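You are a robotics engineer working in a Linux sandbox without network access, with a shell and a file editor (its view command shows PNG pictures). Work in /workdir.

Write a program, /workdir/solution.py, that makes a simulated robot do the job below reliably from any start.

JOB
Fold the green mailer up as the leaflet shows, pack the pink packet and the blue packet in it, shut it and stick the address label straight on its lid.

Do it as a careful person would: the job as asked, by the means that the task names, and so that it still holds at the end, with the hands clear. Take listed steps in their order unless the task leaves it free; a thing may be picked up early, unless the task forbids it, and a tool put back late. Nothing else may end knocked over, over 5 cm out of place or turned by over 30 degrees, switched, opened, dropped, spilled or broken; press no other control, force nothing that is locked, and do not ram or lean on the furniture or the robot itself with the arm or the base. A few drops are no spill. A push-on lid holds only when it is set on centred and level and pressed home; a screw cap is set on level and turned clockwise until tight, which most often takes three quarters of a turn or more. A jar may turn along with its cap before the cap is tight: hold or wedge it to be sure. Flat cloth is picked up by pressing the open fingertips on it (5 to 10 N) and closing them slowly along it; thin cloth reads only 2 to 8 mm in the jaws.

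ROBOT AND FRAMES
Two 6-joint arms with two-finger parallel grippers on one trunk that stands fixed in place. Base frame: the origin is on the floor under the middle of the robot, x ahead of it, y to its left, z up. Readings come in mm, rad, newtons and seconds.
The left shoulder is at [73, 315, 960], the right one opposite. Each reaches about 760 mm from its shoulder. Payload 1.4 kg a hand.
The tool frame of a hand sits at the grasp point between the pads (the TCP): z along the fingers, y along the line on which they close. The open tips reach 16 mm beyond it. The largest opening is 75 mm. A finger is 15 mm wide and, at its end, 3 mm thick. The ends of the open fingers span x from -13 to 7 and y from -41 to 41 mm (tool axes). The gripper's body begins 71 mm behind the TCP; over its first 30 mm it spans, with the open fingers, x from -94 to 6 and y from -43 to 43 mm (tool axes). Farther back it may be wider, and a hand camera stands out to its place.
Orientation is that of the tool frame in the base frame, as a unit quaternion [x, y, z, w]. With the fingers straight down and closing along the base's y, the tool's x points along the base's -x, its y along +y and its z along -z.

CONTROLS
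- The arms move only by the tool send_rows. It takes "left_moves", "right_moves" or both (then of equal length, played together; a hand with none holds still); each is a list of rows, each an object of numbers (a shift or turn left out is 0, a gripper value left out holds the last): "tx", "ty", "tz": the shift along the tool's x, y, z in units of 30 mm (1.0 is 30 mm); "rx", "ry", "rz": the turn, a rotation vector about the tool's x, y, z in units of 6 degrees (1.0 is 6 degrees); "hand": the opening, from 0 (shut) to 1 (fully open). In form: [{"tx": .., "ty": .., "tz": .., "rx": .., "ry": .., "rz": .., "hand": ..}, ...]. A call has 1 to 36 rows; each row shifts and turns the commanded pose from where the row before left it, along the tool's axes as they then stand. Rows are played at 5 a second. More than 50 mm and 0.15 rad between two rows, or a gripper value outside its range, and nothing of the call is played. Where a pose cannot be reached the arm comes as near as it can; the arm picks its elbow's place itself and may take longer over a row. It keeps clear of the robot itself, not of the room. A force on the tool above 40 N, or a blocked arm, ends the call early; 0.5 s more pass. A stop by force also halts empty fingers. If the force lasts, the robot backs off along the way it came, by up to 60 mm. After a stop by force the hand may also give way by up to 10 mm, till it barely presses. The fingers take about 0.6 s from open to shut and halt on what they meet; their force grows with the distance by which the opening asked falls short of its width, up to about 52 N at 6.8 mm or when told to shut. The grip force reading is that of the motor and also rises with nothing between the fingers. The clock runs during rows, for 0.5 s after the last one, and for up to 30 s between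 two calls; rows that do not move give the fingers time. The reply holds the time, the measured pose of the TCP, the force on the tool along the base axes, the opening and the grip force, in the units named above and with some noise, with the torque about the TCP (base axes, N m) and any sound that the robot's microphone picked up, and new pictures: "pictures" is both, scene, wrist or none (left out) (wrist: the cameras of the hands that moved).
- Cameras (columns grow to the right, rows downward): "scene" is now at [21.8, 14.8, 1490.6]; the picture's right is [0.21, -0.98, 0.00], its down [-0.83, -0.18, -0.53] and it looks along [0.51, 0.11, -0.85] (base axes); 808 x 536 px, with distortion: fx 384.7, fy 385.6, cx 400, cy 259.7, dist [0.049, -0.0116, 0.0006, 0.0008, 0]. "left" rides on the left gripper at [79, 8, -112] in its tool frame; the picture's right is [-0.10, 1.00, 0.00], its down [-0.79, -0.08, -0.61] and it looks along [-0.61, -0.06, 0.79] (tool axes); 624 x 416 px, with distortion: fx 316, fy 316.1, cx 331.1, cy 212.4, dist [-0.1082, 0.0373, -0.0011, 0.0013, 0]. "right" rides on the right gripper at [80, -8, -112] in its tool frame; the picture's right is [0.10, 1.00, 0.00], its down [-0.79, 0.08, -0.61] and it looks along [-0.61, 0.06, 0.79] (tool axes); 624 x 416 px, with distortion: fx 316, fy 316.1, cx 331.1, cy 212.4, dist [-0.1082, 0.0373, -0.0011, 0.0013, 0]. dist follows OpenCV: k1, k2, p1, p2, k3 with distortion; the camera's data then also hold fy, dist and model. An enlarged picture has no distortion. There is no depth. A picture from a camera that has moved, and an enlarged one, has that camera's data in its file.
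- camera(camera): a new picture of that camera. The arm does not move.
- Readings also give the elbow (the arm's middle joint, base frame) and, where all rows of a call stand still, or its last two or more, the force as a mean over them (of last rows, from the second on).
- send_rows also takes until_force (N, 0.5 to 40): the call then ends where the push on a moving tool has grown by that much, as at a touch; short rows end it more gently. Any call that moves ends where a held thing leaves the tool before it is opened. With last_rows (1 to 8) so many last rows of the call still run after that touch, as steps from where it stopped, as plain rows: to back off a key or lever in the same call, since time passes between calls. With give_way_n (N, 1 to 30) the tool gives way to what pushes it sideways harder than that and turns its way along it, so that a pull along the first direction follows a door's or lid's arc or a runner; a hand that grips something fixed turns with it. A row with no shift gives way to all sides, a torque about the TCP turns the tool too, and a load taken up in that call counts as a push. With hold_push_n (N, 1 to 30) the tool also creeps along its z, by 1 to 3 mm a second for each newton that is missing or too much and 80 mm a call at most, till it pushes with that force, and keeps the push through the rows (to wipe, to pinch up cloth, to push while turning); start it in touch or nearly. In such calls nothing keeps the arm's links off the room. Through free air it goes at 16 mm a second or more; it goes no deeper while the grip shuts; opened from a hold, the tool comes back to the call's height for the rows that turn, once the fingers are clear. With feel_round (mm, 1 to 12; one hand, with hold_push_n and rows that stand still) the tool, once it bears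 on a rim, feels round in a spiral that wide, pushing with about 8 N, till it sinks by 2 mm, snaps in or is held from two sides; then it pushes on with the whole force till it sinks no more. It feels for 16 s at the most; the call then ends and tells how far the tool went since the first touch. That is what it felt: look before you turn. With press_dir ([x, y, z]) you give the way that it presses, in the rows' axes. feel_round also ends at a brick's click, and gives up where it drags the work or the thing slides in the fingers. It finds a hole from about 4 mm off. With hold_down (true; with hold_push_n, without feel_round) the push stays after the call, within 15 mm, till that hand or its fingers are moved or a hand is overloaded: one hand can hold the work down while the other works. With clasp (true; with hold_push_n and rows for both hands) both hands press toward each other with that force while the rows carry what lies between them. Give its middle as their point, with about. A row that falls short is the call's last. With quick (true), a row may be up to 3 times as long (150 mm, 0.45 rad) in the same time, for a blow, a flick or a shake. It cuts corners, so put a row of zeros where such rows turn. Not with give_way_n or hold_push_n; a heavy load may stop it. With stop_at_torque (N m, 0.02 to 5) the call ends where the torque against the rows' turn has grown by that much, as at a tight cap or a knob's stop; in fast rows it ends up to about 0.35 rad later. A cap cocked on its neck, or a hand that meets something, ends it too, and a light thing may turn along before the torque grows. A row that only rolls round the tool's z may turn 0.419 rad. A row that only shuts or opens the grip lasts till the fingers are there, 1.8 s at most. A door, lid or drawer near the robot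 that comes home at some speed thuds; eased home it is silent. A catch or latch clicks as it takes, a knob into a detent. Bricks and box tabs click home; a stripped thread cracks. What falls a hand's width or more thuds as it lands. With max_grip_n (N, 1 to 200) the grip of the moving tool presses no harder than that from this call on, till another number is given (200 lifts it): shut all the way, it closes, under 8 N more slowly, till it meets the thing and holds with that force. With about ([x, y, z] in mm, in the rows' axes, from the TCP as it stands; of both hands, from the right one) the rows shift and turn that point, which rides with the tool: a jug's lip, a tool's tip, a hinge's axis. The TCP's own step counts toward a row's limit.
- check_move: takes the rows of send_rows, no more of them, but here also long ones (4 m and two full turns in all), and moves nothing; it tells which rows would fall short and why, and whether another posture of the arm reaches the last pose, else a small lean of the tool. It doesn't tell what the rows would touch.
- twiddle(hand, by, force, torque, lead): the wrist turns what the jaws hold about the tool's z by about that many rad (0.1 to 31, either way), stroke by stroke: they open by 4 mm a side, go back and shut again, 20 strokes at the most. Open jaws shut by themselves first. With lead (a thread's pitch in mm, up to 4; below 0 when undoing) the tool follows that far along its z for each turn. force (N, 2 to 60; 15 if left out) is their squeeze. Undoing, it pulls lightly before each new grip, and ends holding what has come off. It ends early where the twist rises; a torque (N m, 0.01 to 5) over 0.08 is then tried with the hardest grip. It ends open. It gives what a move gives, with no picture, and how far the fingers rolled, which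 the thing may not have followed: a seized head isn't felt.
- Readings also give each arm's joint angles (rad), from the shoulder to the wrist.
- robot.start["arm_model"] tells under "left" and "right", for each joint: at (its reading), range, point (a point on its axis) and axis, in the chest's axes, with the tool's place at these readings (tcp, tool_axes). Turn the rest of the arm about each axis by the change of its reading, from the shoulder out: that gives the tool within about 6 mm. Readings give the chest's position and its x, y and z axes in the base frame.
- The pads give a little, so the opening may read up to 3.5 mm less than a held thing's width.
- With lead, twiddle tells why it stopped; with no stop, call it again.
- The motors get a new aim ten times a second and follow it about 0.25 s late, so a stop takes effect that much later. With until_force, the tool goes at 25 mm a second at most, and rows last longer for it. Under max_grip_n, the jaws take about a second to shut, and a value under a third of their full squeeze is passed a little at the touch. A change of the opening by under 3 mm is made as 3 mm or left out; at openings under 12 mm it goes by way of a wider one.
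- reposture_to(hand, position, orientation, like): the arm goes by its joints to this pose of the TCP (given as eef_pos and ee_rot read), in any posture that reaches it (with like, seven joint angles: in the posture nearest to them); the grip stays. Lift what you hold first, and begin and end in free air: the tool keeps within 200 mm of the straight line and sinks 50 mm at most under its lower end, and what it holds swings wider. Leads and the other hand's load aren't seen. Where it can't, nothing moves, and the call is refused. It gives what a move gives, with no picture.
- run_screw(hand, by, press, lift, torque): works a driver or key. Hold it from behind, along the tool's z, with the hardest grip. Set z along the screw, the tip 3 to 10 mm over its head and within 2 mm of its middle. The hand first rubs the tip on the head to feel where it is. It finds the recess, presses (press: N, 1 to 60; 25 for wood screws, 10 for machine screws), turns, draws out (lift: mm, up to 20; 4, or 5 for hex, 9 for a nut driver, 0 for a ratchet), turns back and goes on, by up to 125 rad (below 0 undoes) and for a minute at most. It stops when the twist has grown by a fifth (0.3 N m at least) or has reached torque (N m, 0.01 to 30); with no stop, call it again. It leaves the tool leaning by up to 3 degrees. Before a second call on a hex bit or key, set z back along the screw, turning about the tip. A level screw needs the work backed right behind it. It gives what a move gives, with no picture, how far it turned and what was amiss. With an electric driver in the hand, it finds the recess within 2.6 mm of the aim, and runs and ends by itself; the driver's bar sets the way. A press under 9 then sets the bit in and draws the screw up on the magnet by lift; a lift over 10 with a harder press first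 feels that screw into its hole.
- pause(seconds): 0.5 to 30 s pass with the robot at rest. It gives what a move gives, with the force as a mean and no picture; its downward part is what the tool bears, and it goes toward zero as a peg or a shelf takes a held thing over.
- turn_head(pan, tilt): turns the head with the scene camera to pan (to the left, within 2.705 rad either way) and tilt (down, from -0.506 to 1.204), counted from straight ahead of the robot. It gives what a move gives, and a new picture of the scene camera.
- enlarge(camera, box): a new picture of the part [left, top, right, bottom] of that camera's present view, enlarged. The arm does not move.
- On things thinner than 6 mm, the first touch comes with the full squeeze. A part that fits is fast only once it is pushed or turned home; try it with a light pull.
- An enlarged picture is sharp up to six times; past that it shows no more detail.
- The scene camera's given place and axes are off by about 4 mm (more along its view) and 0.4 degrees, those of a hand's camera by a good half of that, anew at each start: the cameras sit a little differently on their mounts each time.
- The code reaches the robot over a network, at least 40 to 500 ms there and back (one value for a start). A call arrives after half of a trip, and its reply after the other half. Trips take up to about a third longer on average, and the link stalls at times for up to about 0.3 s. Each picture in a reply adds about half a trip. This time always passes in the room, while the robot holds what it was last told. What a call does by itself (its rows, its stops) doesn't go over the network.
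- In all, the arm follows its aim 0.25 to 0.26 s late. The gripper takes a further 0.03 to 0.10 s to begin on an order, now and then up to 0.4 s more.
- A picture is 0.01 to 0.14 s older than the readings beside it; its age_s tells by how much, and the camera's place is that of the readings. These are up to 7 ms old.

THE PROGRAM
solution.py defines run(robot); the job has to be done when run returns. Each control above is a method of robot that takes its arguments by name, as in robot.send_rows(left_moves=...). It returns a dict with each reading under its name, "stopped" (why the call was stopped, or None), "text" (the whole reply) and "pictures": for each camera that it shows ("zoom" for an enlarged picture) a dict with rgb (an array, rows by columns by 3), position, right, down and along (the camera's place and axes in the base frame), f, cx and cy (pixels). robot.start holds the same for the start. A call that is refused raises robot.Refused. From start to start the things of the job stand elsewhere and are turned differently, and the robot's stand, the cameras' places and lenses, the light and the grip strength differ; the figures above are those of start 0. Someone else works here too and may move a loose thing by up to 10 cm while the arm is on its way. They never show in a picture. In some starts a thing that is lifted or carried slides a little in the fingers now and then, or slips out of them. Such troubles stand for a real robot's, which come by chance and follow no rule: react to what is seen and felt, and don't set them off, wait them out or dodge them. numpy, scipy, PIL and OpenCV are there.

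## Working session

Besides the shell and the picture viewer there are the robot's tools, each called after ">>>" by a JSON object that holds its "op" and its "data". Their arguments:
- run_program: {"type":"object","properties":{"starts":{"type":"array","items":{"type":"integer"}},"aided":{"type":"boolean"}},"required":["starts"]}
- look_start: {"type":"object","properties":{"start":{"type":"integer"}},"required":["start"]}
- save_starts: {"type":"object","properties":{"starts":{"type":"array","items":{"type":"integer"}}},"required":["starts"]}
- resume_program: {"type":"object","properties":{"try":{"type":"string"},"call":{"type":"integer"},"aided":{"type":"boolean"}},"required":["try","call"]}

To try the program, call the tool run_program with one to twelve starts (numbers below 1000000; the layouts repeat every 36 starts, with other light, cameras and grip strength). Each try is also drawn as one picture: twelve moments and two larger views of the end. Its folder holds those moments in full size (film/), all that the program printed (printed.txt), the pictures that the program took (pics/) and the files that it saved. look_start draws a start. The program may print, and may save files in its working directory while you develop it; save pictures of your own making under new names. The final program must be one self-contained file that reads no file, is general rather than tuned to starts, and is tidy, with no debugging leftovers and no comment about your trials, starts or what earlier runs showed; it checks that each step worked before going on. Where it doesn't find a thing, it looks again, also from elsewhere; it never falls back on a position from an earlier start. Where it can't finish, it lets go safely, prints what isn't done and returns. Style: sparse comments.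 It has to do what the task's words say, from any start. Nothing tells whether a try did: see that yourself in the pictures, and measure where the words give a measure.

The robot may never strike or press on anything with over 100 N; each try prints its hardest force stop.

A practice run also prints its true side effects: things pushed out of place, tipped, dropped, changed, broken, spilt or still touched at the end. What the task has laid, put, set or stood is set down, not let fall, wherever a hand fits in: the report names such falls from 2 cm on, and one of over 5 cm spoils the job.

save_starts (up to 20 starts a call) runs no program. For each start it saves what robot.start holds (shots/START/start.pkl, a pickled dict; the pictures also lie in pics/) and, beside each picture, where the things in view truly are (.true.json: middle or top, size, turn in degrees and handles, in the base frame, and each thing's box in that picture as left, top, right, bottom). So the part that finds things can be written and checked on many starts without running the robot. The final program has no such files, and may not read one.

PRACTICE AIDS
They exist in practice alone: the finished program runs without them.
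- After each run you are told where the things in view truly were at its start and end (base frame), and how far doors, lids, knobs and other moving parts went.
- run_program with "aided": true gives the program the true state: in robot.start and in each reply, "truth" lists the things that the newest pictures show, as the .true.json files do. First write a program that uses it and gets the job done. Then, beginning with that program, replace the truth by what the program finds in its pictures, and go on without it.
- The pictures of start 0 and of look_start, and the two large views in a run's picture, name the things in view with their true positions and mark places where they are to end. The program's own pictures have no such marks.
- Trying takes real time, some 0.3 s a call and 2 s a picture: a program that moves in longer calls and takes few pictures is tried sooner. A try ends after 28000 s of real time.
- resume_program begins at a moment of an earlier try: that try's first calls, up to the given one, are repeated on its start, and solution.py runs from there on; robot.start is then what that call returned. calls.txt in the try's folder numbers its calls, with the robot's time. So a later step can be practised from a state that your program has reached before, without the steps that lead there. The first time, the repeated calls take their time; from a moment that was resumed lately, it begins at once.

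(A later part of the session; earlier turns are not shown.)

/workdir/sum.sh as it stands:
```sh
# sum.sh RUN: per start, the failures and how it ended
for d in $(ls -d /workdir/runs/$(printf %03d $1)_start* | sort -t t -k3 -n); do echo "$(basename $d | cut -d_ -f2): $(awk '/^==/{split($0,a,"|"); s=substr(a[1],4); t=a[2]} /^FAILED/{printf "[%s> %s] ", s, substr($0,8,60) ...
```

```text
truly, parts that move: green mailer right outer wall turns from 90 (shut) to 0 (open) degrees: -0 at the start, -0 to 90.4 on the way, 89.6 at the end; green mailer right wall top turns from 90 (shut) to 0 (open) degrees: 0 at the start, 0 to 91.3 on the way, 90 at the end; green mailer right front ear turns from 90 (shut) to 0 (open) degrees: -0 at the start, -69.9 to 145.7 on the way, 89.5 at the end; green mailer left front ear turns from 90 (shut) to 0 (open) degrees: -0 at the start, -69.9 to 145.7 on the way, 89.5 at the end; green mailer front wall turns from 90 (shut) to 0 (open) degrees: 0 at the start, 0 to 158.4 on the way, 90.6 at the end; green mailer right inner wall turns from 90 (shut) to 0 (open) degrees: 0 at the start, 0 to 105 on the way, 89.3 at the end; green mailer right back ear turns from 90 (shut) to 0 (open) degrees: 0 at the start, -46.5 to 144.7 on the way, 89.5 at the end; green mailer back wall turns from 90 (shut) to 0 (open) degrees: -0 at the start, -0 to 162 on the way, 91.1 at the end

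start 15: the program ran to its end; ended at 1693 s after 871 calls; force stops 0; side effects: order box lid is still touched; order box flap is still touched; picture: runs/083_start15/film.png
truly, at the start (base frame, mm): green mailer middle [414.0, -119.0, 742.0], turned 53.0 degrees; pink packet middle [300.0, 194.0, 749.0], turned 147.0 degrees; green mailer inside top [411.0, -117.0, 743.0], turned 53.0 degrees; blue packet middle [453.0, 172.0, 749.0], turned -168.0 degrees; address label middle [555.0, -394.0, 815.0], turned -60.0 degrees; green mailer left wall top middle [320.0, -243.0, 742.0], turned to -0.0 degrees (shut 90.0, open 0.0); green mailer left outer wall middle [341.0, -215.0, 742.0], turned to 0.0 degrees (shut 90.0, open 0.0); green mailer left inner wall middle [299.0, -270.0, 742.0], turned to -0.0 degrees (shut 90.0, open 0.0); green mailer left back ear middle [276.0, -154.0, 742.0], turned to -0.0 degrees (shut 90.0, open 0.0); green mailer left front ear middle [417.0, -262.0, 742.0], turned to 0.0 degrees (shut 90.0, open 0.0); green mailer tuck flap middle [203.0, 41.0, 741.0], turned to 0.0 degrees (shut 90.0, open 0.0); green mailer right lid wing middle [331.0, 70.0, 742.0], turned to -0.0 degrees (shut 90.0, open 0.0); green mailer lid middle [271.0, -11.0, 742.0], turned to 0.0 degrees (shut 90.0, open 0.0); green mailer back wall middle [342.0, -64.0, 742.0], turned to -0.0 degrees (shut 90.0, open 0.0); green mailer left lid wing middle [210.0, -90.0, 742.0], turned to -0.0 degrees (shut 90.0, open 0.0); green mailer front wall middle [486.0, -174.0, 742.0], turned to -0.0 degrees (shut 90.0, open 0.0)
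truly, at the end (base frame, mm): green mailer middle [391.0, -184.0, 741.0], turned -71.0 degrees; pink packet middle [400.0, -215.0, 752.0], turned -165.0 degrees; blue packet middle [384.0, -159.0, 752.0], turned -162.0 degrees; address label middle [555.0, -394.0, 815.0], turned -60.0 degrees; green mailer back wall middle [446.0, -166.0, 773.0], turned to 91.2 degrees (shut 90.0, open 0.0); green mailer tuck flap middle [317.0, -209.0, 790.0], turned to 43.1 degrees (shut 90.0, open 0.0); green mailer front wall middle [335.0, -203.0, 773.0], turned to 91.2 degrees (shut 90.0, open 0.0); green mailer lid middle [391.0, -184.0, 806.0], turned to 86.9 degrees (shut 90.0, open 0.0); green mailer right lid wing middle [412.0, -253.0, 784.0], turned to 102.3 degrees (shut 90.0, open 0.0); green mailer right wall top middle [418.0, -265.0, 805.0], turned to 89.8 degrees (shut 90.0, open 0.0); green mailer right inner wall middle [416.0, -261.0, 774.0], turned to 89.5 degrees (shut 90.0, open 0.0); green mailer right outer wall middle [419.0, -268.0, 773.0], turned to 89.6 degrees (shut 90.0, open 0.0); green mailer left lid wing middle [367.0, -117.0, 784.0], turned to 103.2 degrees (shut 90.0, open 0.0); green mailer left inner wall middle [365.0, -107.0, 774.0], turned to 89.8 degrees (shut 90.0, open 0.0); green mailer left wall top middle [363.0, -104.0, 805.0], turned to 89.6 degrees (shut 90.0, open 0.0); green mailer left front ear middle [333.0, -114.0, 771.0], turned to 89.5 degrees (shut 90.0, open 0.0)
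truly, parts that move: green mailer left wall top turns from 90 (shut) to 0 (open) degrees: -0 at the start, -0.1 to 98.3 on the way, 89.6 at the end; green mailer left outer wall turns from 90 (shut) to 0 (open) degrees: 0 at the start, 0 to 90.4 on the way, 89.6 at the end; green mailer left inner wall turns from 90 (shut) to 0 (open) degrees: -0 at the start, -0 to 102.6 on the way, 89.8 at the end; green mailer left back ear turns from 90 (shut) to 0 (open) degrees: -0 at the start, -77.2 to 146.6 on the way, 89.5 at the end; green mailer left front ear turns from 90 (shut) to 0 (open) degrees: 0 at the start, -61.2 to 149.4 on the way, 89.5 at the end; green mailer tuck flap turns from 90 (shut) to 0 (open) degrees: 0 at the start, 0 to 101.3 on the way, 43.1 at the end; green mailer right lid wing turns from 90 (shut) to 0 (open) degrees: -0 at the start, -0 to 172 on the way, 102.3 at the end; green mailer lid turns from 90 (shut) to 0 (open) degrees: 0 at the start, -53 to 86.9 on the way, 86.9 at the end

start 16: the program ran to its end; ended at 1059 s after 522 calls; force stops 0; side effects: none; picture: runs/083_start16/film.png
truly, at the start (base frame, mm): green mailer middle [422.0, 19.0, 741.0], turned -101.0 degrees; pink packet middle [418.0, 415.0, 749.0], turned -9.0 degrees; green mailer inside top [426.0, 18.0, 743.0], turned -101.0 degrees; blue packet middle [523.0, 308.0, 749.0], turned -142.0 degrees; address label middle [390.0, -309.0, 815.0], turned -78.0 degrees; green mailer right front ear middle [314.0, -74.0, 741.0], turned to -0.0 degrees (shut 90.0, open 0.0); green mailer front wall middle [334.0, 36.0, 741.0], turned to 0.0 degrees (shut 90.0, open 0.0); green mailer right outer wall middle [400.0, -99.0, 741.0],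 turned to -0.0 degrees (shut 90.0, open 0.0); green mailer right wall top middle [394.0, -133.0, 741.0], turned to 0.0 degrees (shut 90.0, open 0.0); green mailer right inner wall middle [388.0, -167.0, 741.0], turned to 0.0 degrees (shut 90.0, open 0.0); green mailer right back ear middle [489.0, -106.0, 741.0], turned to 0.0 degrees (shut 90.0, open 0.0); green mailer left front ear middle [355.0, 145.0, 741.0], turned to -0.0 degrees (shut 90.0, open 0.0); label feeder middle [427.0, -301.0, 777.0], turned -78.0 degrees; green mailer back wall middle [511.0, 3.0, 741.0], turned to -0.0 degrees (shut 90.0, open 0.0); green mailer left outer wall middle [444.0, 137.0, 741.0], turned to -0.0 degrees (shut 90.0, open 0.0); green mailer left wall top middle [451.0, 171.0, 741.0], turned to 0.0 degrees (shut 90.0, open 0.0)
truly, at the end (base frame, mm): green mailer middle [389.0, 31.0, 741.0], turned -75.0 degrees; pink packet middle [399.0, 11.0, 752.0], turned 14.0 degrees; green mailer inside top [393.0, 32.0, 743.0], turned -75.0 degrees; blue packet middle [523.0, 308.0, 749.0], turned -142.0 degrees; address label middle [390.0, -309.0, 815.0], turned -78.0 degrees; label feeder middle [427.0, -301.0, 777.0], turned -78.0 degrees; teal swab middle [503.0, -431.0, 755.0], turned 1.0 degrees; green mailer left lid wing middle [449.0, 151.0, 855.0], turned to -0.2 degrees (shut 90.0, open 0.0); teal swab middle [504.0, -456.0, 755.0], turned 1.0 degrees; oil stained swab middle [505.0, -481.0, 755.0], turned 1.0 degrees; teal swab middle [505.0, -506.0, 755.0], turned 1.0 degrees; teal swab middle [506.0, -531.0, 755.0], turned 1.0 degrees; swab rest middle [505.0, -506.0, 747.0], turned -89.0 degrees; teal swab middle [506.0, -556.0, 755.0], turned 1.0 degrees;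 green mailer left wall top middle [367.0, 113.0, 805.0], turned to 89.8 degrees (shut 90.0, open 0.0); teal swab middle [507.0, -581.0, 755.0], turned 1.0 degrees
truly, parts that move: green mailer right front ear turns from 90 (shut) to 0 (open) degrees: -0 at the start, -68.1 to 141.2 on the way, 89.5 at the end; green mailer front wall turns from 90 (shut) to 0 (open) degrees: 0 at the start, 0 to 157.9 on the way, 90 at the end; green mailer right outer wall turns from 90 (shut) to 0 (open) degrees: -0 at the start, -0 to 90.4 on the way, 89.6 at the end; green mailer right wall top turns from 90 (shut) to 0 (open) degrees: 0 at the start, -0.1 to 93.3 on the way, 89.2 at the end; green mailer right inner wall turns from 90 (shut) to 0 (open) degrees: 0 at the start, 0 to 110.9 on the way, 90.1 at the end; green mailer right back ear turns from 90 (shut) to 0 (open) degrees: 0 at the start, -40.6 to 142.2 on the way, 89.5 at the end; green mailer left front ear turns from 90 (shut) to 0 (open) degrees: -0 at the start, -68.1 to 140.9 on the way, 89.5 at the end; green mailer back wall turns from 90 (shut) to 0 (open) degrees: -0 at the start, -0 to 160.8 on the way, 89.3 at the end

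start 17: the program ran to its end; ended at 1752 s after 730 calls; force stops 0; side effects: order box lid is still touched; order box left dust is still touched; picture: runs/083_start17/film.png
truly, at the start (base frame, mm): green mailer middle [441.0, 16.0, 742.0], turned 132.0 degrees; pink packet middle [265.0, 335.0, 749.0], turned -41.0 degrees; green mailer inside top [438.0, 14.0, 743.0], turned 132.0 degrees; blue packet middle [391.0, 377.0, 749.0], turned 142.0 degrees; address label middle [431.0, -332.0, 815.0], turned -67.0 degrees; green mailer lid middle [308.0, -104.0, 742.0], turned to -0.0 degrees (shut 90.0, open 0.0); green mailer back wall middle [374.0, -45.0, 742.0], turned to -0.0 degrees (shut 90.0, open 0.0); green mailer tuck flap middle [245.0, -162.0, 741.0], turned to 0.0 degrees (shut 90.0, open 0.0); green mailer right lid wing middle [240.0, -30.0, 742.0], turned to -0.0 degrees (shut 90.0, open 0.0); green mailer left lid wing middle [375.0, -179.0, 742.0], turned to -0.0 degrees (shut 90.0, open 0.0); green mailer right back ear middle [300.0, 39.0, 742.0], turned to -0.0 degrees (shut 90.0, open 0.0); green mailer left back ear middle [449.0, -126.0, 742.0], turned to -0.0 degrees (shut 90.0, open 0.0); green mailer right inner wall middle [314.0, 156.0, 742.0], turned to -0.0 degrees (shut 90.0, open 0.0); green mailer right wall top middle [337.0, 131.0, 742.0], turned to -0.0 degrees (shut 90.0, open 0.0); green mailer right outer wall middle [360.0, 105.0, 742.0], turned to -0.0 degrees (shut 90.0, open 0.0); green mailer left outer wall middle [521.0, -73.0, 742.0], turned to -0.0 degrees (shut 90.0, open 0.0)
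truly, at the end (base frame, mm): green mailer middle [387.0, -171.0, 744.0], turned -80.0 degrees; pink packet middle [396.0, -201.0, 755.0], turned 12.0 degrees; green mailer inside top [390.0, -170.0, 746.0], turned -80.0 degrees; blue packet middle [384.0, -137.0, 754.0], turned -173.0 degrees; address label middle [431.0, -332.0, 815.0], turned -67.0 degrees; green mailer left lid wing middle [392.0, -112.0, 844.0], turned to 172.0 degrees (shut 90.0, open 0.0); green mailer left wall top middle [372.0, -85.0, 805.0], turned to 90.4 degrees (shut 90.0, open 0.0); green mailer lid middle [403.0, -165.0, 848.0], turned to 44.3 degrees (shut 90.0, open 0.0); green mailer left inner wall middle [373.0, -90.0, 774.0], turned to 88.9 degrees (shut 90.0, open 0.0); green mailer left outer wall middle [371.0, -83.0, 773.0], turned to 89.6 degrees (shut 90.0, open 0.0); green mailer left front ear middle [340.0, -91.0, 771.0], turned to 89.5 degrees (shut 90.0, open 0.0); green mailer tuck flap middle [336.0, -175.0, 883.0], turned to 54.7 degrees (shut 90.0, open 0.0); green mailer back wall middle [444.0, -160.0, 776.0], turned to 90.7 degrees (shut 90.0, open 0.0); green mailer front wall middle [329.0, -180.0, 775.0], turned to 90.6 degrees (shut 90.0, open 0.0); green mailer right lid wing middle [399.0, -239.0, 834.0], turned to 102.7 degrees (shut 90.0, open 0.0); green mailer right wall top middle [401.0, -253.0, 809.0], turned to 89.9 degrees (shut 90.0, open 0.0)
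truly, parts that move: green mailer lid turns from 90 (shut) to 0 (open) degrees: -0 at the start, -49.6 to 44.3 on the way, 44.3 at the end; green mailer back wall turns from 90 (shut) to 0 (open) degrees: -0 at the start, -0 to 161.9 on the way, 90.7 at the end; green mailer tuck flap turns from 90 (shut) to 0 (open) degrees: 0 at the start, 0 to 100 on the way, 54.7 at the end; green mailer right lid wing turns from 90 (shut) to 0 (open) degrees: -0 at the start, -0 to 172 on the way, 102.7 at the end; green mailer left lid wing turns from 90 (shut) to 0 (open) degrees: -0 at the start, -0.1 to 172 on the way, 172 at the end; green mailer right back ear turns from 90 (shut) to 0 (open) degrees: -0 at the start, -47.5 to 143.2 on the way, 89.5 at the end; green mailer left back ear turns from 90 (shut) to 0 (open) degrees: -0 at the start, -76.7 to 142.6 on the way, 89.5 at the end; green mailer right inner wall turns from 90 (shut) to 0 (open) degrees: -0 at the start, -0 to 111.2 on the way, 89.5 at the end

start 18: the program ran to its end; ended at 1260 s after 633 calls; force stops 0; side effects: none; picture: runs/083_start18/film.png
truly, at the start (base frame, mm): green mailer middle [437.0, 10.0, 742.0], turned 1.0 degrees; pink packet middle [276.0, 454.0, 749.0], turned 28.0 degrees; green mailer inside top [437.0, 14.0, 743.0], turned 1.0 degrees; blue packet middle [403.0, 393.0, 749.0], turned 63.0 degrees; address label middle [455.0, -195.0, 815.0], turned -95.0 degrees; green mailer left lid wing middle [334.0, 189.0, 742.0], turned to -0.0 degrees (shut 90.0, open 0.0); green mailer tuck flap middle [433.0, 275.0, 741.0], turned to 0.0 degrees (shut 90.0, open 0.0); green mailer left front ear middle [327.0, -80.0, 742.0], turned to -0.0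 degrees (shut 90.0, open 0.0); green mailer left wall top middle [282.0, 8.0, 742.0], turned to -0.0 degrees (shut 90.0, open 0.0); green mailer left inner wall middle [247.0, 8.0, 742.0], turned to -0.0 degrees (shut 90.0, open 0.0); green mailer left outer wall middle [317.0, 9.0, 742.0], turned to -0.0 degrees (shut 90.0, open 0.0); green mailer lid middle [434.0, 190.0, 742.0], turned to -0.0 degrees (shut 90.0, open 0.0); green mailer left back ear middle [324.0, 98.0, 742.0], turned to -0.0 degrees (shut 90.0, open 0.0); green mailer back wall middle [435.0, 101.0, 742.0], turned to -0.0 degrees (shut 90.0, open 0.0); green mailer front wall middle [438.0, -80.0, 742.0], turned to -0.0 degrees (shut 90.0, open 0.0); green mailer right lid wing middle [535.0, 192.0, 742.0], turned to -0.0 degrees (shut 90.0, open 0.0)
truly, at the end (base frame, mm): green mailer middle [396.0, -15.0, 741.0], turned -106.0 degrees; pink packet middle [393.0, -48.0, 752.0], turned -15.0 degrees; green mailer inside top [400.0, -17.0, 743.0], turned -106.0 degrees; blue packet middle [406.0, 12.0, 752.0], turned -16.0 degrees; address label middle [455.0, -195.0, 815.0], turned -95.0 degrees; teal swab middle [481.0, -401.0, 755.0], turned 6.0 degrees; teal swab middle [483.0, -426.0, 755.0], turned 6.0 degrees; oil stained swab middle [486.0, -450.0, 755.0], turned 6.0 degrees; teal swab middle [488.0, -475.0, 755.0], turned 6.0 degrees; teal swab middle [491.0, -500.0, 755.0], turned 6.0 degrees; swab rest middle [488.0, -475.0, 747.0], turned -84.0 degrees; teal swab middle [493.0, -525.0, 755.0], turned 6.0 degrees; green mailer right lid wing middle [455.0, -137.0, 854.0], turned to 0.1 degrees (shut 90.0, open 0.0); teal swab middle [495.0, -550.0, 755.0], turned 6.0 degrees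; label feeder middle [492.0, -199.0, 777.0], turned -95.0 degrees; mailer leaflet middle [640.0, 457.0, 873.0], turned -85.0 degrees
truly, parts that move: green mailer left lid wing turns from 90 (shut) to 0 (open) degrees: -0 at the start, -0.8 to 0.2 on the way, -0.8 at the end; green mailer tuck flap turns from 90 (shut) to 0 (open) degrees: 0 at the start, 0 to 0 on the way, 0 at the end; green mailer left front ear turns from 90 (shut) to 0 (open) degrees: -0 at the start, -70.8 to 146.2 on the way, 89.5 at the end; green mailer left wall top turns from 90 (shut) to 0 (open) degrees: -0 at the start, -0.2 to 98.5 on the way, 90.5 at the end; green mailer left inner wall turns from 90 (shut) to 0 (open) degrees: -0 at the start, -0 to 106.1 on the way, 88.9 at the end; green mailer left outer wall turns from 90 (shut) to 0 (open) degrees: -0 at the start, -0 to 90.4 on the way, 89.6 at the end; green mailer lid turns from 90 (shut) to 0 (open) degrees: -0 at the start, -50.7 to 4 on the way, -31.2 at the end; green mailer left back ear turns from 90 (shut) to 0 (open) degrees: -0 at the start, -74.7 to 147.7 on the way, 89.5 at the end

start 19: the program ran to its end; ended at 1693 s after 761 calls; force stops 0; side effects: none; picture: runs/083_start19/film.png
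truly, at the start (base frame, mm): green mailer middle [478.0, -121.0, 742.0], turned 3.0 degrees; pink packet middle [407.0, 319.0, 749.0], turned -148.0 degrees; green mailer inside top [478.0, -117.0, 743.0], turned 3.0 degrees; blue packet middle [544.0, 274.0, 749.0], turned -17.0 degrees; address label middle [436.0, -360.0, 815.0], turned -90.0 degrees; green mailer left wall top middle [324.0, -130.0, 742.0], turned to -0.0 degrees (shut 90.0, open 0.0); green mailer left inner wall middle [289.0, -132.0, 742.0], turned to -0.0 degrees (shut 90.0, open 0.0); green mailer left outer wall middle [358.0, -128.0, 742.0], turned to -0.0 degrees (shut 90.0, open 0.0); green mailer left lid wing middle [368.0, 53.0, 742.0], turned to -0.0 degrees (shut 90.0, open 0.0); green mailer left back ear middle [362.0, -39.0, 742.0], turned to -0.0 degrees (shut 90.0, open 0.0); green mailer left front ear middle [372.0, -217.0, 742.0], turned to -0.0 degrees (shut 90.0, open 0.0); green mailer tuck flap middle [463.0, 143.0, 741.0], turned to 0.0 degrees (shut 90.0, open 0.0); green mailer lid middle [468.0, 58.0, 742.0], turned to -0.0 degrees (shut 90.0, open 0.0); green mailer back wall middle [473.0, -31.0, 742.0], turned to -0.0 degrees (shut 90.0, open 0.0); green mailer front wall middle [483.0, -211.0, 742.0], turned to -0.0 degrees (shut 90.0, open 0.0); label feeder middle [473.0, -360.0, 777.0], turned -90.0 degrees
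truly, at the end (base frame, mm): green mailer middle [400.0, -27.0, 741.0], turned -77.0 degrees; pink packet middle [420.0, -58.0, 752.0], turned -167.0 degrees; blue packet middle [410.0, -8.0, 752.0], turned 13.0 degrees; address label middle [404.0, -44.0, 804.0], turned -76.0 degrees; green mailer lid middle [401.0, -27.0, 802.0], turned to 91.4 degrees (shut 90.0, open 0.0); green mailer tuck flap middle [346.0, -40.0, 772.0], turned to 88.2 degrees (shut 90.0, open 0.0); green mailer front wall middle [343.0, -41.0, 773.0], turned to 89.4 degrees (shut 90.0, open 0.0); green mailer right lid wing middle [418.0, -97.0, 779.0], turned to 102.4 degrees (shut 90.0, open 0.0); green mailer left lid wing middle [385.0, 43.0, 779.0], turned to 103.3 degrees (shut 90.0, open 0.0); green mailer right wall top middle [420.0, -110.0, 805.0], turned to 90.3 degrees (shut 90.0, open 0.0); green mailer back wall middle [457.0, -14.0, 773.0], turned to 90.9 degrees (shut 90.0, open 0.0); green mailer left wall top middle [381.0, 56.0, 804.0], turned to 90.8 degrees (shut 90.0, open 0.0); green mailer right inner wall middle [419.0, -107.0, 773.0], turned to 89.0 degrees (shut 90.0, open 0.0); green mailer left inner wall middle [382.0, 52.0, 773.0], turned to 88.5 degrees (shut 90.0, open 0.0); green mailer right front ear middle [388.0, -118.0, 772.0], turned to 89.5 degrees (shut 90.0, open 0.0); green mailer right outer wall middle [421.0, -114.0, 773.0], turned to 89.6 degrees (shut 90.0, open 0.0)
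truly, parts that move: green mailer left wall top turns from 90 (shut) to 0 (open) degrees: -0 at the start, -0.3 to 98.2 on the way, 90.8 at the end; green mailer left inner wall turns from 90 (shut) to 0 (open) degrees: -0 at the start, -0 to 104.9 on the way, 88.5 at the end; green mailer left outer wall turns from 90 (shut) to 0 (open) degrees: -0 at the start, -0 to 90.4 on the way, 89.6 at the end; green mailer left lid wing turns from 90 (shut) to 0 (open) degrees: -0 at the start, -0.7 to 172 on the way, 103.3 at the end; green mailer left back ear turns from 90 (shut) to 0 (open) degrees: -0 at the start, -73.2 to 140.9 on the way, 89.5 at the end; green mailer left front ear turns from 90 (shut) to 0 (open) degrees: -0 at the start, -67.7 to 145.2 on the way, 89.5 at the end; green mailer tuck flap turns from 90 (shut) to 0 (open) degrees: 0 at the start, 0 to 106.7 on the way, 88.2 at the end; green mailer lid turns from 90 (shut) to 0 (open) degrees: -0 at the start, -51.7 to 91.5 on the way, 91.4 at the end

start 20: the program ran to its end; ended at 1652 s after 783 calls; force stops 0; side effects: order box front is still touched; order box lid is still touched; order box left dust is still touched; picture: runs/083_start20/film.png
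truly, at the start (base frame, mm): green mailer middle [292.0, 103.0, 742.0], turned -93.0 degrees; pink packet middle [502.0, 311.0, 749.0], turned -19.0 degrees; green mailer inside top [296.0, 103.0, 743.0], turned -93.0 degrees; blue packet middle [245.0, 272.0, 752.0], turned -2.0 degrees; address label middle [327.0, -263.0, 815.0], turned -113.0 degrees; green mailer right outer wall middle [286.0, -16.0, 741.0], turned to -0.0 degrees (shut 90.0, open 0.0); green mailer right wall top middle [284.0, -51.0, 741.0], turned to 0.0 degrees (shut 90.0, open 0.0); green mailer right front ear middle [197.0, -3.0, 741.0], turned to -0.0 degrees (shut 90.0, open 0.0); green mailer left inner wall middle [302.0, 292.0, 741.0], turned to 0.0 degrees (shut 90.0, open 0.0); green mailer left wall top middle [300.0, 258.0, 741.0], turned to 0.0 degrees (shut 90.0, open 0.0); green mailer right inner wall middle [282.0, -86.0, 741.0], turned to 0.0 degrees (shut 90.0, open 0.0); green mailer left outer wall middle [299.0, 223.0, 741.0], turned to -0.0 degrees (shut 90.0, open 0.0); green mailer right back ear middle [375.0, -12.0, 742.0], turned to -0.0 degrees (shut 90.0, open 0.0); green mailer left front ear middle [209.0, 219.0, 741.0], turned to -0.0 degrees (shut 90.0, open 0.0); green mailer front wall middle [202.0, 108.0, 741.0], turned to -0.0 degrees (shut 90.0, open 0.0); green mailer left back ear middle [387.0, 210.0, 742.0], turned to 0.0 degrees (shut 90.0, open 0.0)
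truly, at the end (base frame, mm): green mailer middle [396.0, -101.0, 742.0], turned -92.0 degrees; pink packet middle [395.0, -130.0, 752.0], turned -1.0 degrees; green mailer inside top [400.0, -101.0, 743.0], turned -92.0 degrees; blue packet middle [397.0, -68.0, 752.0], turned -1.0 degrees; address label middle [327.0, -263.0, 815.0], turned -113.0 degrees; green mailer left lid wing middle [437.0, -48.0, 859.0], turned to 172.0 degrees (shut 90.0, open 0.0); green mailer front wall middle [337.0, -99.0, 773.0], turned to 89.8 degrees (shut 90.0, open 0.0); green mailer lid middle [438.0, -102.0, 859.0], turned to 16.7 degrees (shut 90.0, open 0.0); green mailer left wall top middle [399.0, -16.0, 805.0], turned to 90.2 degrees (shut 90.0, open 0.0); green mailer right inner wall middle [394.0, -182.0, 774.0], turned to 95.3 degrees (shut 90.0, open 0.0); green mailer right outer wall middle [394.0, -189.0, 773.0], turned to 89.6 degrees (shut 90.0, open 0.0); green mailer tuck flap middle [394.0, -101.0, 922.0], turned to 57.2 degrees (shut 90.0, open 0.0); green mailer right wall top middle [394.0, -186.0, 805.0], turned to 84.1 degrees (shut 90.0, open 0.0); green mailer left back ear middle [432.0, -17.0, 771.0], turned to 89.5 degrees (shut 90.0, open 0.0); green mailer left inner wall middle [399.0, -20.0, 773.0], turned to 89.1 degrees (shut 90.0, open 0.0); green mailer left outer wall middle [399.0, -12.0, 773.0], turned to 89.6 degrees (shut 90.0, open 0.0)
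truly, parts that move: green mailer right outer wall turns from 90 (shut) to 0 (open) degrees: -0 at the start, -0 to 90.4 on the way, 89.6 at the end; green mailer right wall top turns from 90 (shut) to 0 (open) degrees: 0 at the start, -0.1 to 92.7 on the way, 84.1 at the end; green mailer right front ear turns from 90 (shut) to 0 (open) degrees: -0 at the start, -70.9 to 140.7 on the way, 89.5 at the end; green mailer left inner wall turns from 90 (shut) to 0 (open) degrees: 0 at the start, 0 to 105.4 on the way, 89.1 at the end; green mailer left wall top turns from 90 (shut) to 0 (open) degrees: 0 at the start, 0 to 98.9 on the way, 90.2 at the end; green mailer right inner wall turns from 90 (shut) to 0 (open) degrees: 0 at the start, 0 to 110.3 on the way, 95.3 at the end; green mailer left outer wall turns from 90 (shut) to 0 (open) degrees: -0 at the start, -0 to 90.4 on the way, 89.6 at the end; green mailer right back ear turns from 90 (shut) to 0 (open) degrees: -0 at the start, -43.6 to 141.6 on the way, 89.5 at the end

start 21: the program ran to its end; ended at 1652 s after 955 calls; force stops 0; side effects: order box lid is still touched; order box flap is still touched; picture: runs/083_start21/film.png
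truly, at the start (base frame, mm): green mailer middle [555.0, -184.0, 742.0], turned 38.0 degrees; pink packet middle [433.0, 166.0, 749.0], turned -124.0 degrees; green mailer inside top [552.0, -181.0, 743.0], turned 38.0 degrees; blue packet middle [454.0, 323.0, 749.0], turned 146.0 degrees; address label middle [636.0, -414.0, 815.0], turned -119.0 degrees; green mailer left back ear middle [412.0, -182.0, 742.0], turned to -0.0 degrees (shut 90.0, open 0.0); green mailer left lid wing middle [365.0, -104.0, 742.0], turned to -0.0 degrees (shut 90.0, open 0.0); green mailer tuck flap middle [393.0, 25.0, 741.0], turned to 0.0 degrees (shut 90.0, open 0.0); green mailer left wall top middle [432.0, -279.0, 742.0], turned to -0.0 degrees (shut 90.0, open 0.0); green mailer left inner wall middle [405.0, -300.0, 742.0], turned to -0.0 degrees (shut 90.0, open 0.0); green mailer left outer wall middle [460.0, -258.0, 742.0], turned to -0.0 degrees (shut 90.0, open 0.0); green mailer back wall middle [499.0, -113.0, 742.0], turned to -0.0 degrees (shut 90.0, open 0.0); green mailer lid middle [445.0, -43.0, 742.0], turned to -0.0 degrees (shut 90.0, open 0.0); green mailer left front ear middle [522.0, -323.0, 742.0], turned to -0.0 degrees (shut 90.0, open 0.0); green mailer right lid wing middle [524.0, 19.0, 742.0], turned to -0.0 degrees (shut 90.0, open 0.0); green mailer right back ear middle [588.0, -46.0, 742.0], turned to -0.0 degrees (shut 90.0, open 0.0)
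truly, at the end (base frame, mm): green mailer middle [413.0, -181.0, 741.0], turned -66.0 degrees; pink packet middle [431.0, -210.0, 752.0], turned -153.0 degrees; green mailer inside top [417.0, -179.0, 743.0], turned -66.0 degrees; blue packet middle [407.0, -152.0, 752.0], turned -159.0 degrees; green mailer back wall middle [466.0, -157.0, 773.0], turned to 90.9 degrees (shut 90.0, open 0.0); green mailer tuck flap middle [348.0, -211.0, 818.0], turned to 60.5 degrees (shut 90.0, open 0.0); green mailer front wall middle [360.0, -205.0, 773.0], turned to 90.6 degrees (shut 90.0, open 0.0); green mailer lid middle [416.0, -180.0, 821.0], turned to 72.3 degrees (shut 90.0, open 0.0); green mailer right lid wing middle [439.0, -248.0, 799.0], turned to 102.0 degrees (shut 90.0, open 0.0); green mailer right front ear middle [419.0, -272.0, 771.0], turned to 89.5 degrees (shut 90.0, open 0.0); green mailer right wall top middle [448.0, -259.0, 805.0], turned to 90.1 degrees (shut 90.0, open 0.0); green mailer right inner wall middle [447.0, -255.0, 774.0], turned to 89.3 degrees (shut 90.0, open 0.0); green mailer right outer wall middle [449.0, -262.0, 773.0], turned to 89.6 degrees (shut 90.0, open 0.0); green mailer left lid wing middle [380.0, -117.0, 800.0], turned to 103.1 degrees (shut 90.0, open 0.0); green mailer left inner wall middle [380.0, -107.0, 774.0], turned to 89.4 degrees (shut 90.0, open 0.0); green mailer left wall top middle [378.0, -103.0, 805.0], turned to 89.9 degrees (shut 90.0, open 0.0)
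truly, parts that move: green mailer left back ear turns from 90 (shut) to 0 (open) degrees: -0 at the start, -76.6 to 143 on the way, 89.5 at the end; green mailer left lid wing turns from 90 (shut) to 0 (open) degrees: -0 at the start, -0.3 to 172 on the way, 103.1 at the end; green mailer tuck flap turns from 90 (shut) to 0 (open) degrees: 0 at the start, 0 to 103.4 on the way, 60.5 at the end; green mailer left wall top turns from 90 (shut) to 0 (open) degrees: -0 at the start, -0.1 to 98 on the way, 89.9 at the end; green mailer left inner wall turns from 90 (shut) to 0 (open) degrees: -0 at the start, -0 to 105.2 on the way, 89.4 at the end; green mailer left outer wall turns from 90 (shut) to 0 (open) degrees: -0 at the start, -0 to 90.4 on the way, 89.6 at the end; green mailer back wall turns from 90 (shut) to 0 (open) degrees: -0 at the start, -0 to 161.8 on the way, 90.9 at the end; green mailer lid turns from 90 (shut) to 0 (open) degrees: -0 at the start, -55 to 86.6 on the way, 72.3 at the end

start 22: the program ran to its end; ended at 1709 s after 902 calls; force stops 0; side effects: none; picture: runs/083_start22/film.png
truly, at the start (base frame, mm): green mailer middle [258.0, -178.0, 741.0], turned -97.0 degrees; pink packet middle [263.0, 212.0, 749.0], turned -2.0 degrees; green mailer inside top [262.0, -179.0, 743.0], turned -97.0 degrees; blue packet middle [482.0, 59.0, 749.0], turned 129.0 degrees; address label middle [331.0, -516.0, 815.0], turned -100.0 degrees; green mailer left inner wall middle [282.0, 10.0, 741.0], turned to 0.0 degrees (shut 90.0, open 0.0); green mailer left wall top middle [277.0, -24.0, 741.0], turned to 0.0 degrees (shut 90.0, open 0.0); green mailer left outer wall middle [273.0, -59.0, 741.0], turned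 to -0.0 degrees (shut 90.0, open 0.0); green mailer left front ear middle [183.0, -56.0, 741.0], turned to -0.0 degrees (shut 90.0, open 0.0); green mailer left back ear middle [360.0, -79.0, 741.0], turned to 0.0 degrees (shut 90.0, open 0.0); green mailer right back ear middle [332.0, -300.0, 741.0], turned to 0.0 degrees (shut 90.0, open 0.0); green mailer right outer wall middle [243.0, -297.0, 741.0], turned to -0.0 degrees (shut 90.0, open 0.0); green mailer back wall middle [348.0, -190.0, 741.0], turned to -0.0 degrees (shut 90.0, open 0.0); green mailer right wall top middle [238.0, -332.0, 741.0], turned to 0.0 degrees (shut 90.0, open 0.0); green mailer front wall middle [168.0, -167.0, 741.0], turned to 0.0 degrees (shut 90.0, open 0.0); green mailer right lid wing middle [424.0, -300.0, 741.0], turned to 0.0 degrees (shut 90.0, open 0.0)
truly, at the end (base frame, mm): green mailer middle [397.0, -182.0, 741.0], turned -72.0 degrees; pink packet middle [409.0, -202.0, 752.0], turned 19.0 degrees; blue packet middle [389.0, -154.0, 752.0], turned -163.0 degrees; green mailer back wall middle [453.0, -164.0, 773.0], turned to 91.2 degrees (shut 90.0, open 0.0); green mailer tuck flap middle [337.0, -201.0, 861.0], turned to 52.1 degrees (shut 90.0, open 0.0); green mailer lid middle [407.0, -179.0, 837.0], turned to 54.3 degrees (shut 90.0, open 0.0); green mailer right lid wing middle [416.0, -251.0, 819.0], turned to 102.4 degrees (shut 90.0, open 0.0); green mailer right inner wall middle [422.0, -259.0, 773.0], turned to 88.6 degrees (shut 90.0, open 0.0); green mailer right wall top middle [423.0, -263.0, 804.0], turned to 90.7 degrees (shut 90.0, open 0.0); green mailer right outer wall middle [424.0, -266.0, 773.0], turned to 89.6 degrees (shut 90.0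, open 0.0); green mailer left lid wing middle [372.0, -115.0, 819.0], turned to 103.1 degrees (shut 90.0, open 0.0); green mailer front wall middle [341.0, -200.0, 773.0], turned to 90.9 degrees (shut 90.0, open 0.0); green mailer left inner wall middle [372.0, -104.0, 773.0], turned to 88.7 degrees (shut 90.0, open 0.0); green mailer left wall top middle [371.0, -101.0, 804.0], turned to 90.6 degrees (shut 90.0, open 0.0); green mailer left outer wall middle [370.0, -98.0, 773.0], turned to 89.6 degrees (shut 90.0, open 0.0); green mailer right front ear middle [392.0, -273.0, 771.0], turned to 89.5 degrees (shut 90.0, open 0.0)
truly, parts that move: green mailer left inner wall turns from 90 (shut) to 0 (open) degrees: 0 at the start, 0 to 104.8 on the way, 88.7 at the end; green mailer left wall top turns from 90 (shut) to 0 (open) degrees: 0 at the start, -0.1 to 98.3 on the way, 90.6 at the end; green mailer left outer wall turns from 90 (shut) to 0 (open) degrees: -0 at the start, -0 to 90.4 on the way, 89.6 at the end; green mailer left front ear turns from 90 (shut) to 0 (open) degrees: -0 at the start, -60.7 to 142.6 on the way, 89.5 at the end; green mailer left back ear turns from 90 (shut) to 0 (open) degrees: 0 at the start, -75.1 to 145 on the way, 89.5 at the end; green mailer right back ear turns from 90 (shut) to 0 (open) degrees: 0 at the start, -53.8 to 144.4 on the way, 89.5 at the end; green mailer right outer wall turns from 90 (shut) to 0 (open) degrees: -0 at the start, -0 to 90.4 on the way, 89.6 at the end; green mailer back wall turns from 90 (shut) to 0 (open) degrees: -0 at the start, -0 to 161.4 on the way, 91.2 at the end

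start 23: the program ran to its end; ended at 1657 s after 925 calls; force stops 0; side effects: order box lid is still touched; order box flap is still touched; picture: runs/083_start23/film.png
truly, at the start (base frame, mm): green mailer middle [412.0, -130.0, 741.0], turned -128.0 degrees; pink packet middle [411.0, 222.0, 749.0], turned 30.0 degrees; green mailer inside top [415.0, -132.0, 743.0], turned -128.0 degrees; blue packet middle [531.0, 218.0, 749.0], turned 109.0 degrees; address label middle [544.0, -412.0, 815.0], turned -113.0 degrees; green mailer left front ear middle [411.0, 13.0, 741.0], turned to -0.0 degrees (shut 90.0, open 0.0); green mailer front wall middle [341.0, -74.0, 741.0], turned to 0.0 degrees (shut 90.0, open 0.0); green mailer right wall top middle [316.0, -251.0, 741.0], turned to 0.0 degrees (shut 90.0, open 0.0); green mailer right outer wall middle [337.0, -224.0, 741.0], turned to -0.0 degrees (shut 90.0, open 0.0); green mailer right inner wall middle [294.0, -278.0, 741.0], turned to 0.0 degrees (shut 90.0, open 0.0); green mailer right front ear middle [273.0, -162.0, 741.0], turned to -0.0 degrees (shut 90.0, open 0.0); green mailer right back ear middle [413.0, -272.0, 741.0], turned to 0.0 degrees (shut 90.0, open 0.0); green mailer left outer wall middle [486.0, -36.0, 741.0], turned to -0.0 degrees (shut 90.0, open 0.0); green mailer left wall top middle [508.0, -8.0, 741.0], turned to 0.0 degrees (shut 90.0, open 0.0); green mailer left inner wall middle [529.0, 19.0, 741.0], turned to 0.0 degrees (shut 90.0, open 0.0); green mailer back wall middle [483.0, -186.0, 741.0], turned to -0.0 degrees (shut 90.0, open 0.0)
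truly, at the end (base frame, mm): green mailer middle [406.0, -179.0, 741.0], turned -73.0 degrees; pink packet middle [419.0, -205.0, 752.0], turned 17.0 degrees; blue packet middle [400.0, -141.0, 752.0], turned -165.0 degrees; address label middle [544.0, -412.0, 815.0], turned -113.0 degrees; green mailer tuck flap middle [333.0, -201.0, 789.0], turned to 47.4 degrees (shut 90.0, open 0.0); green mailer back wall middle [462.0, -162.0, 773.0], turned to 91.2 degrees (shut 90.0, open 0.0); green mailer front wall middle [350.0, -196.0, 773.0], turned to 91.3 degrees (shut 90.0, open 0.0); green mailer lid middle [406.0, -179.0, 807.0], turned to 86.6 degrees (shut 90.0, open 0.0); green mailer right front ear middle [400.0, -270.0, 771.0], turned to 89.5 degrees (shut 90.0, open 0.0); green mailer right lid wing middle [426.0, -248.0, 784.0], turned to 103.0 degrees (shut 90.0, open 0.0); green mailer right wall top middle [431.0, -260.0, 804.0], turned to 90.5 degrees (shut 90.0, open 0.0); green mailer right inner wall middle [430.0, -257.0, 773.0], turned to 88.8 degrees (shut 90.0, open 0.0); green mailer right outer wall middle [432.0, -264.0, 773.0], turned to 89.6 degrees (shut 90.0, open 0.0); green mailer left lid wing middle [384.0, -110.0, 784.0], turned to 101.8 degrees (shut 90.0, open 0.0); green mailer left front ear middle [351.0, -107.0, 771.0], turned to 89.5 degrees (shut 90.0, open 0.0); green mailer left inner wall middle [383.0, -101.0, 774.0], turned to 91.6 degrees (shut 90.0, open 0.0)
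truly, parts that move: green mailer left front ear turns from 90 (shut) to 0 (open) degrees: -0 at the start, -69.5 to 141.5 on the way, 89.5 at the end; green mailer front wall turns from 90 (shut) to 0 (open) degrees: 0 at the start, 0 to 158.3 on the way, 91.3 at the end; green mailer right wall top turns from 90 (shut) to 0 (open) degrees: 0 at the start, -0.2 to 90.8 on the way, 90.5 at the end; green mailer right outer wall turns from 90 (shut) to 0 (open) degrees: -0 at the start, -0.2 to 90.4 on the way, 89.6 at the end; green mailer right inner wall turns from 90 (shut) to 0 (open) degrees: 0 at the start, 0 to 111.3 on the way, 88.8 at the end; green mailer right front ear turns from 90 (shut) to 0 (open) degrees: -0 at the start, -69.5 to 150 on the way, 89.5 at the end; green mailer right back ear turns from 90 (shut) to 0 (open) degrees: 0 at the start, -47.3 to 144.8 on the way, 89.5 at the end; green mailer left outer wall turns from 90 (shut) to 0 (open) degrees: -0 at the start, -0 to 90.4 on the way, 89.6 at the end
```

```bash
cd /workdir; sh sum.sh 83
```

```text
start12: UNTIL @22 stick the label on  call 723 t 1646.1 real 4119 cpu 69
start13: [13 pack the pink packet > the pink packet was moved] [24 rub the label down > the label is not on the lid] [25 rub the label down > the label is not on the lid] [26 rub the label down > the label is not on the lid] [27 rub the label down > the label is not on the lid] [28 rub the label down > the label is not on the lid] GAVE UP five tries to rub the label down @28 rub the label down  call 788 t 1521.0 real 3899 cpu 100
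start14: [10 lock the right side > a hand was stopped] UNTIL @23 tuck the lid in  call 933 t 1597.2 real 4033 cpu 91
start15: UNTIL @22 tuck the lid in  call 806 t 1611.1 real 3986 cpu 82
start16: [7 fold the right back ear > there is no room to fold an ear] [14 pack the pink packet > the pink packet is not in the fingers] [15 pack the pink packet > the pink packet was moved] CRASH 4, in best @16 pack the pink packet  call 516 t 1051.5 real 2452 cpu 93
start17: [14 pack the pink packet > there is no room to carry the pink packet] UNTIL @21 fold the left wing in  call 705 t 1680.8 real 4004 cpu 120
start18: [8 fold the right back ear > there is no room to fold an ear] [15 pack the pink packet > there is no room to carry the pink packet] [18 crease the right wing > there is no room to crease a flap of the lid] [19 crease the right wing > there is no room to crease a flap of the lid] [20 crease the right wing > there is no room to crease a flap of the lid] [21 crease the right wing > there is no room to crease a flap of the lid] [22 crease the right wing > there is no room to crease a flap of the lid] GAVE UP five tries to crease the right w @22 crease the right wing  call 630 t 1245.6 real 2896 cpu 151
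start19: UNTIL @23 rub the label down  call 757 t 1675.1 real 4186 cpu 86
start20: UNTIL @24 fold the left wing in  call 768 t 1619.3 real 4119 cpu 102
start21: UNTIL @23 tuck the lid in  call 901 t 1596.4 real 4061 cpu 82
start22: [13 pack the pink packet > there is no room to carry the pink packet] UNTIL @23 tuck the lid in  call 894 t 1685.6 real 4172 cpu 123
start23: UNTIL @23 tuck the lid in  call 858 t 1582.7 real 4027 cpu 100
```

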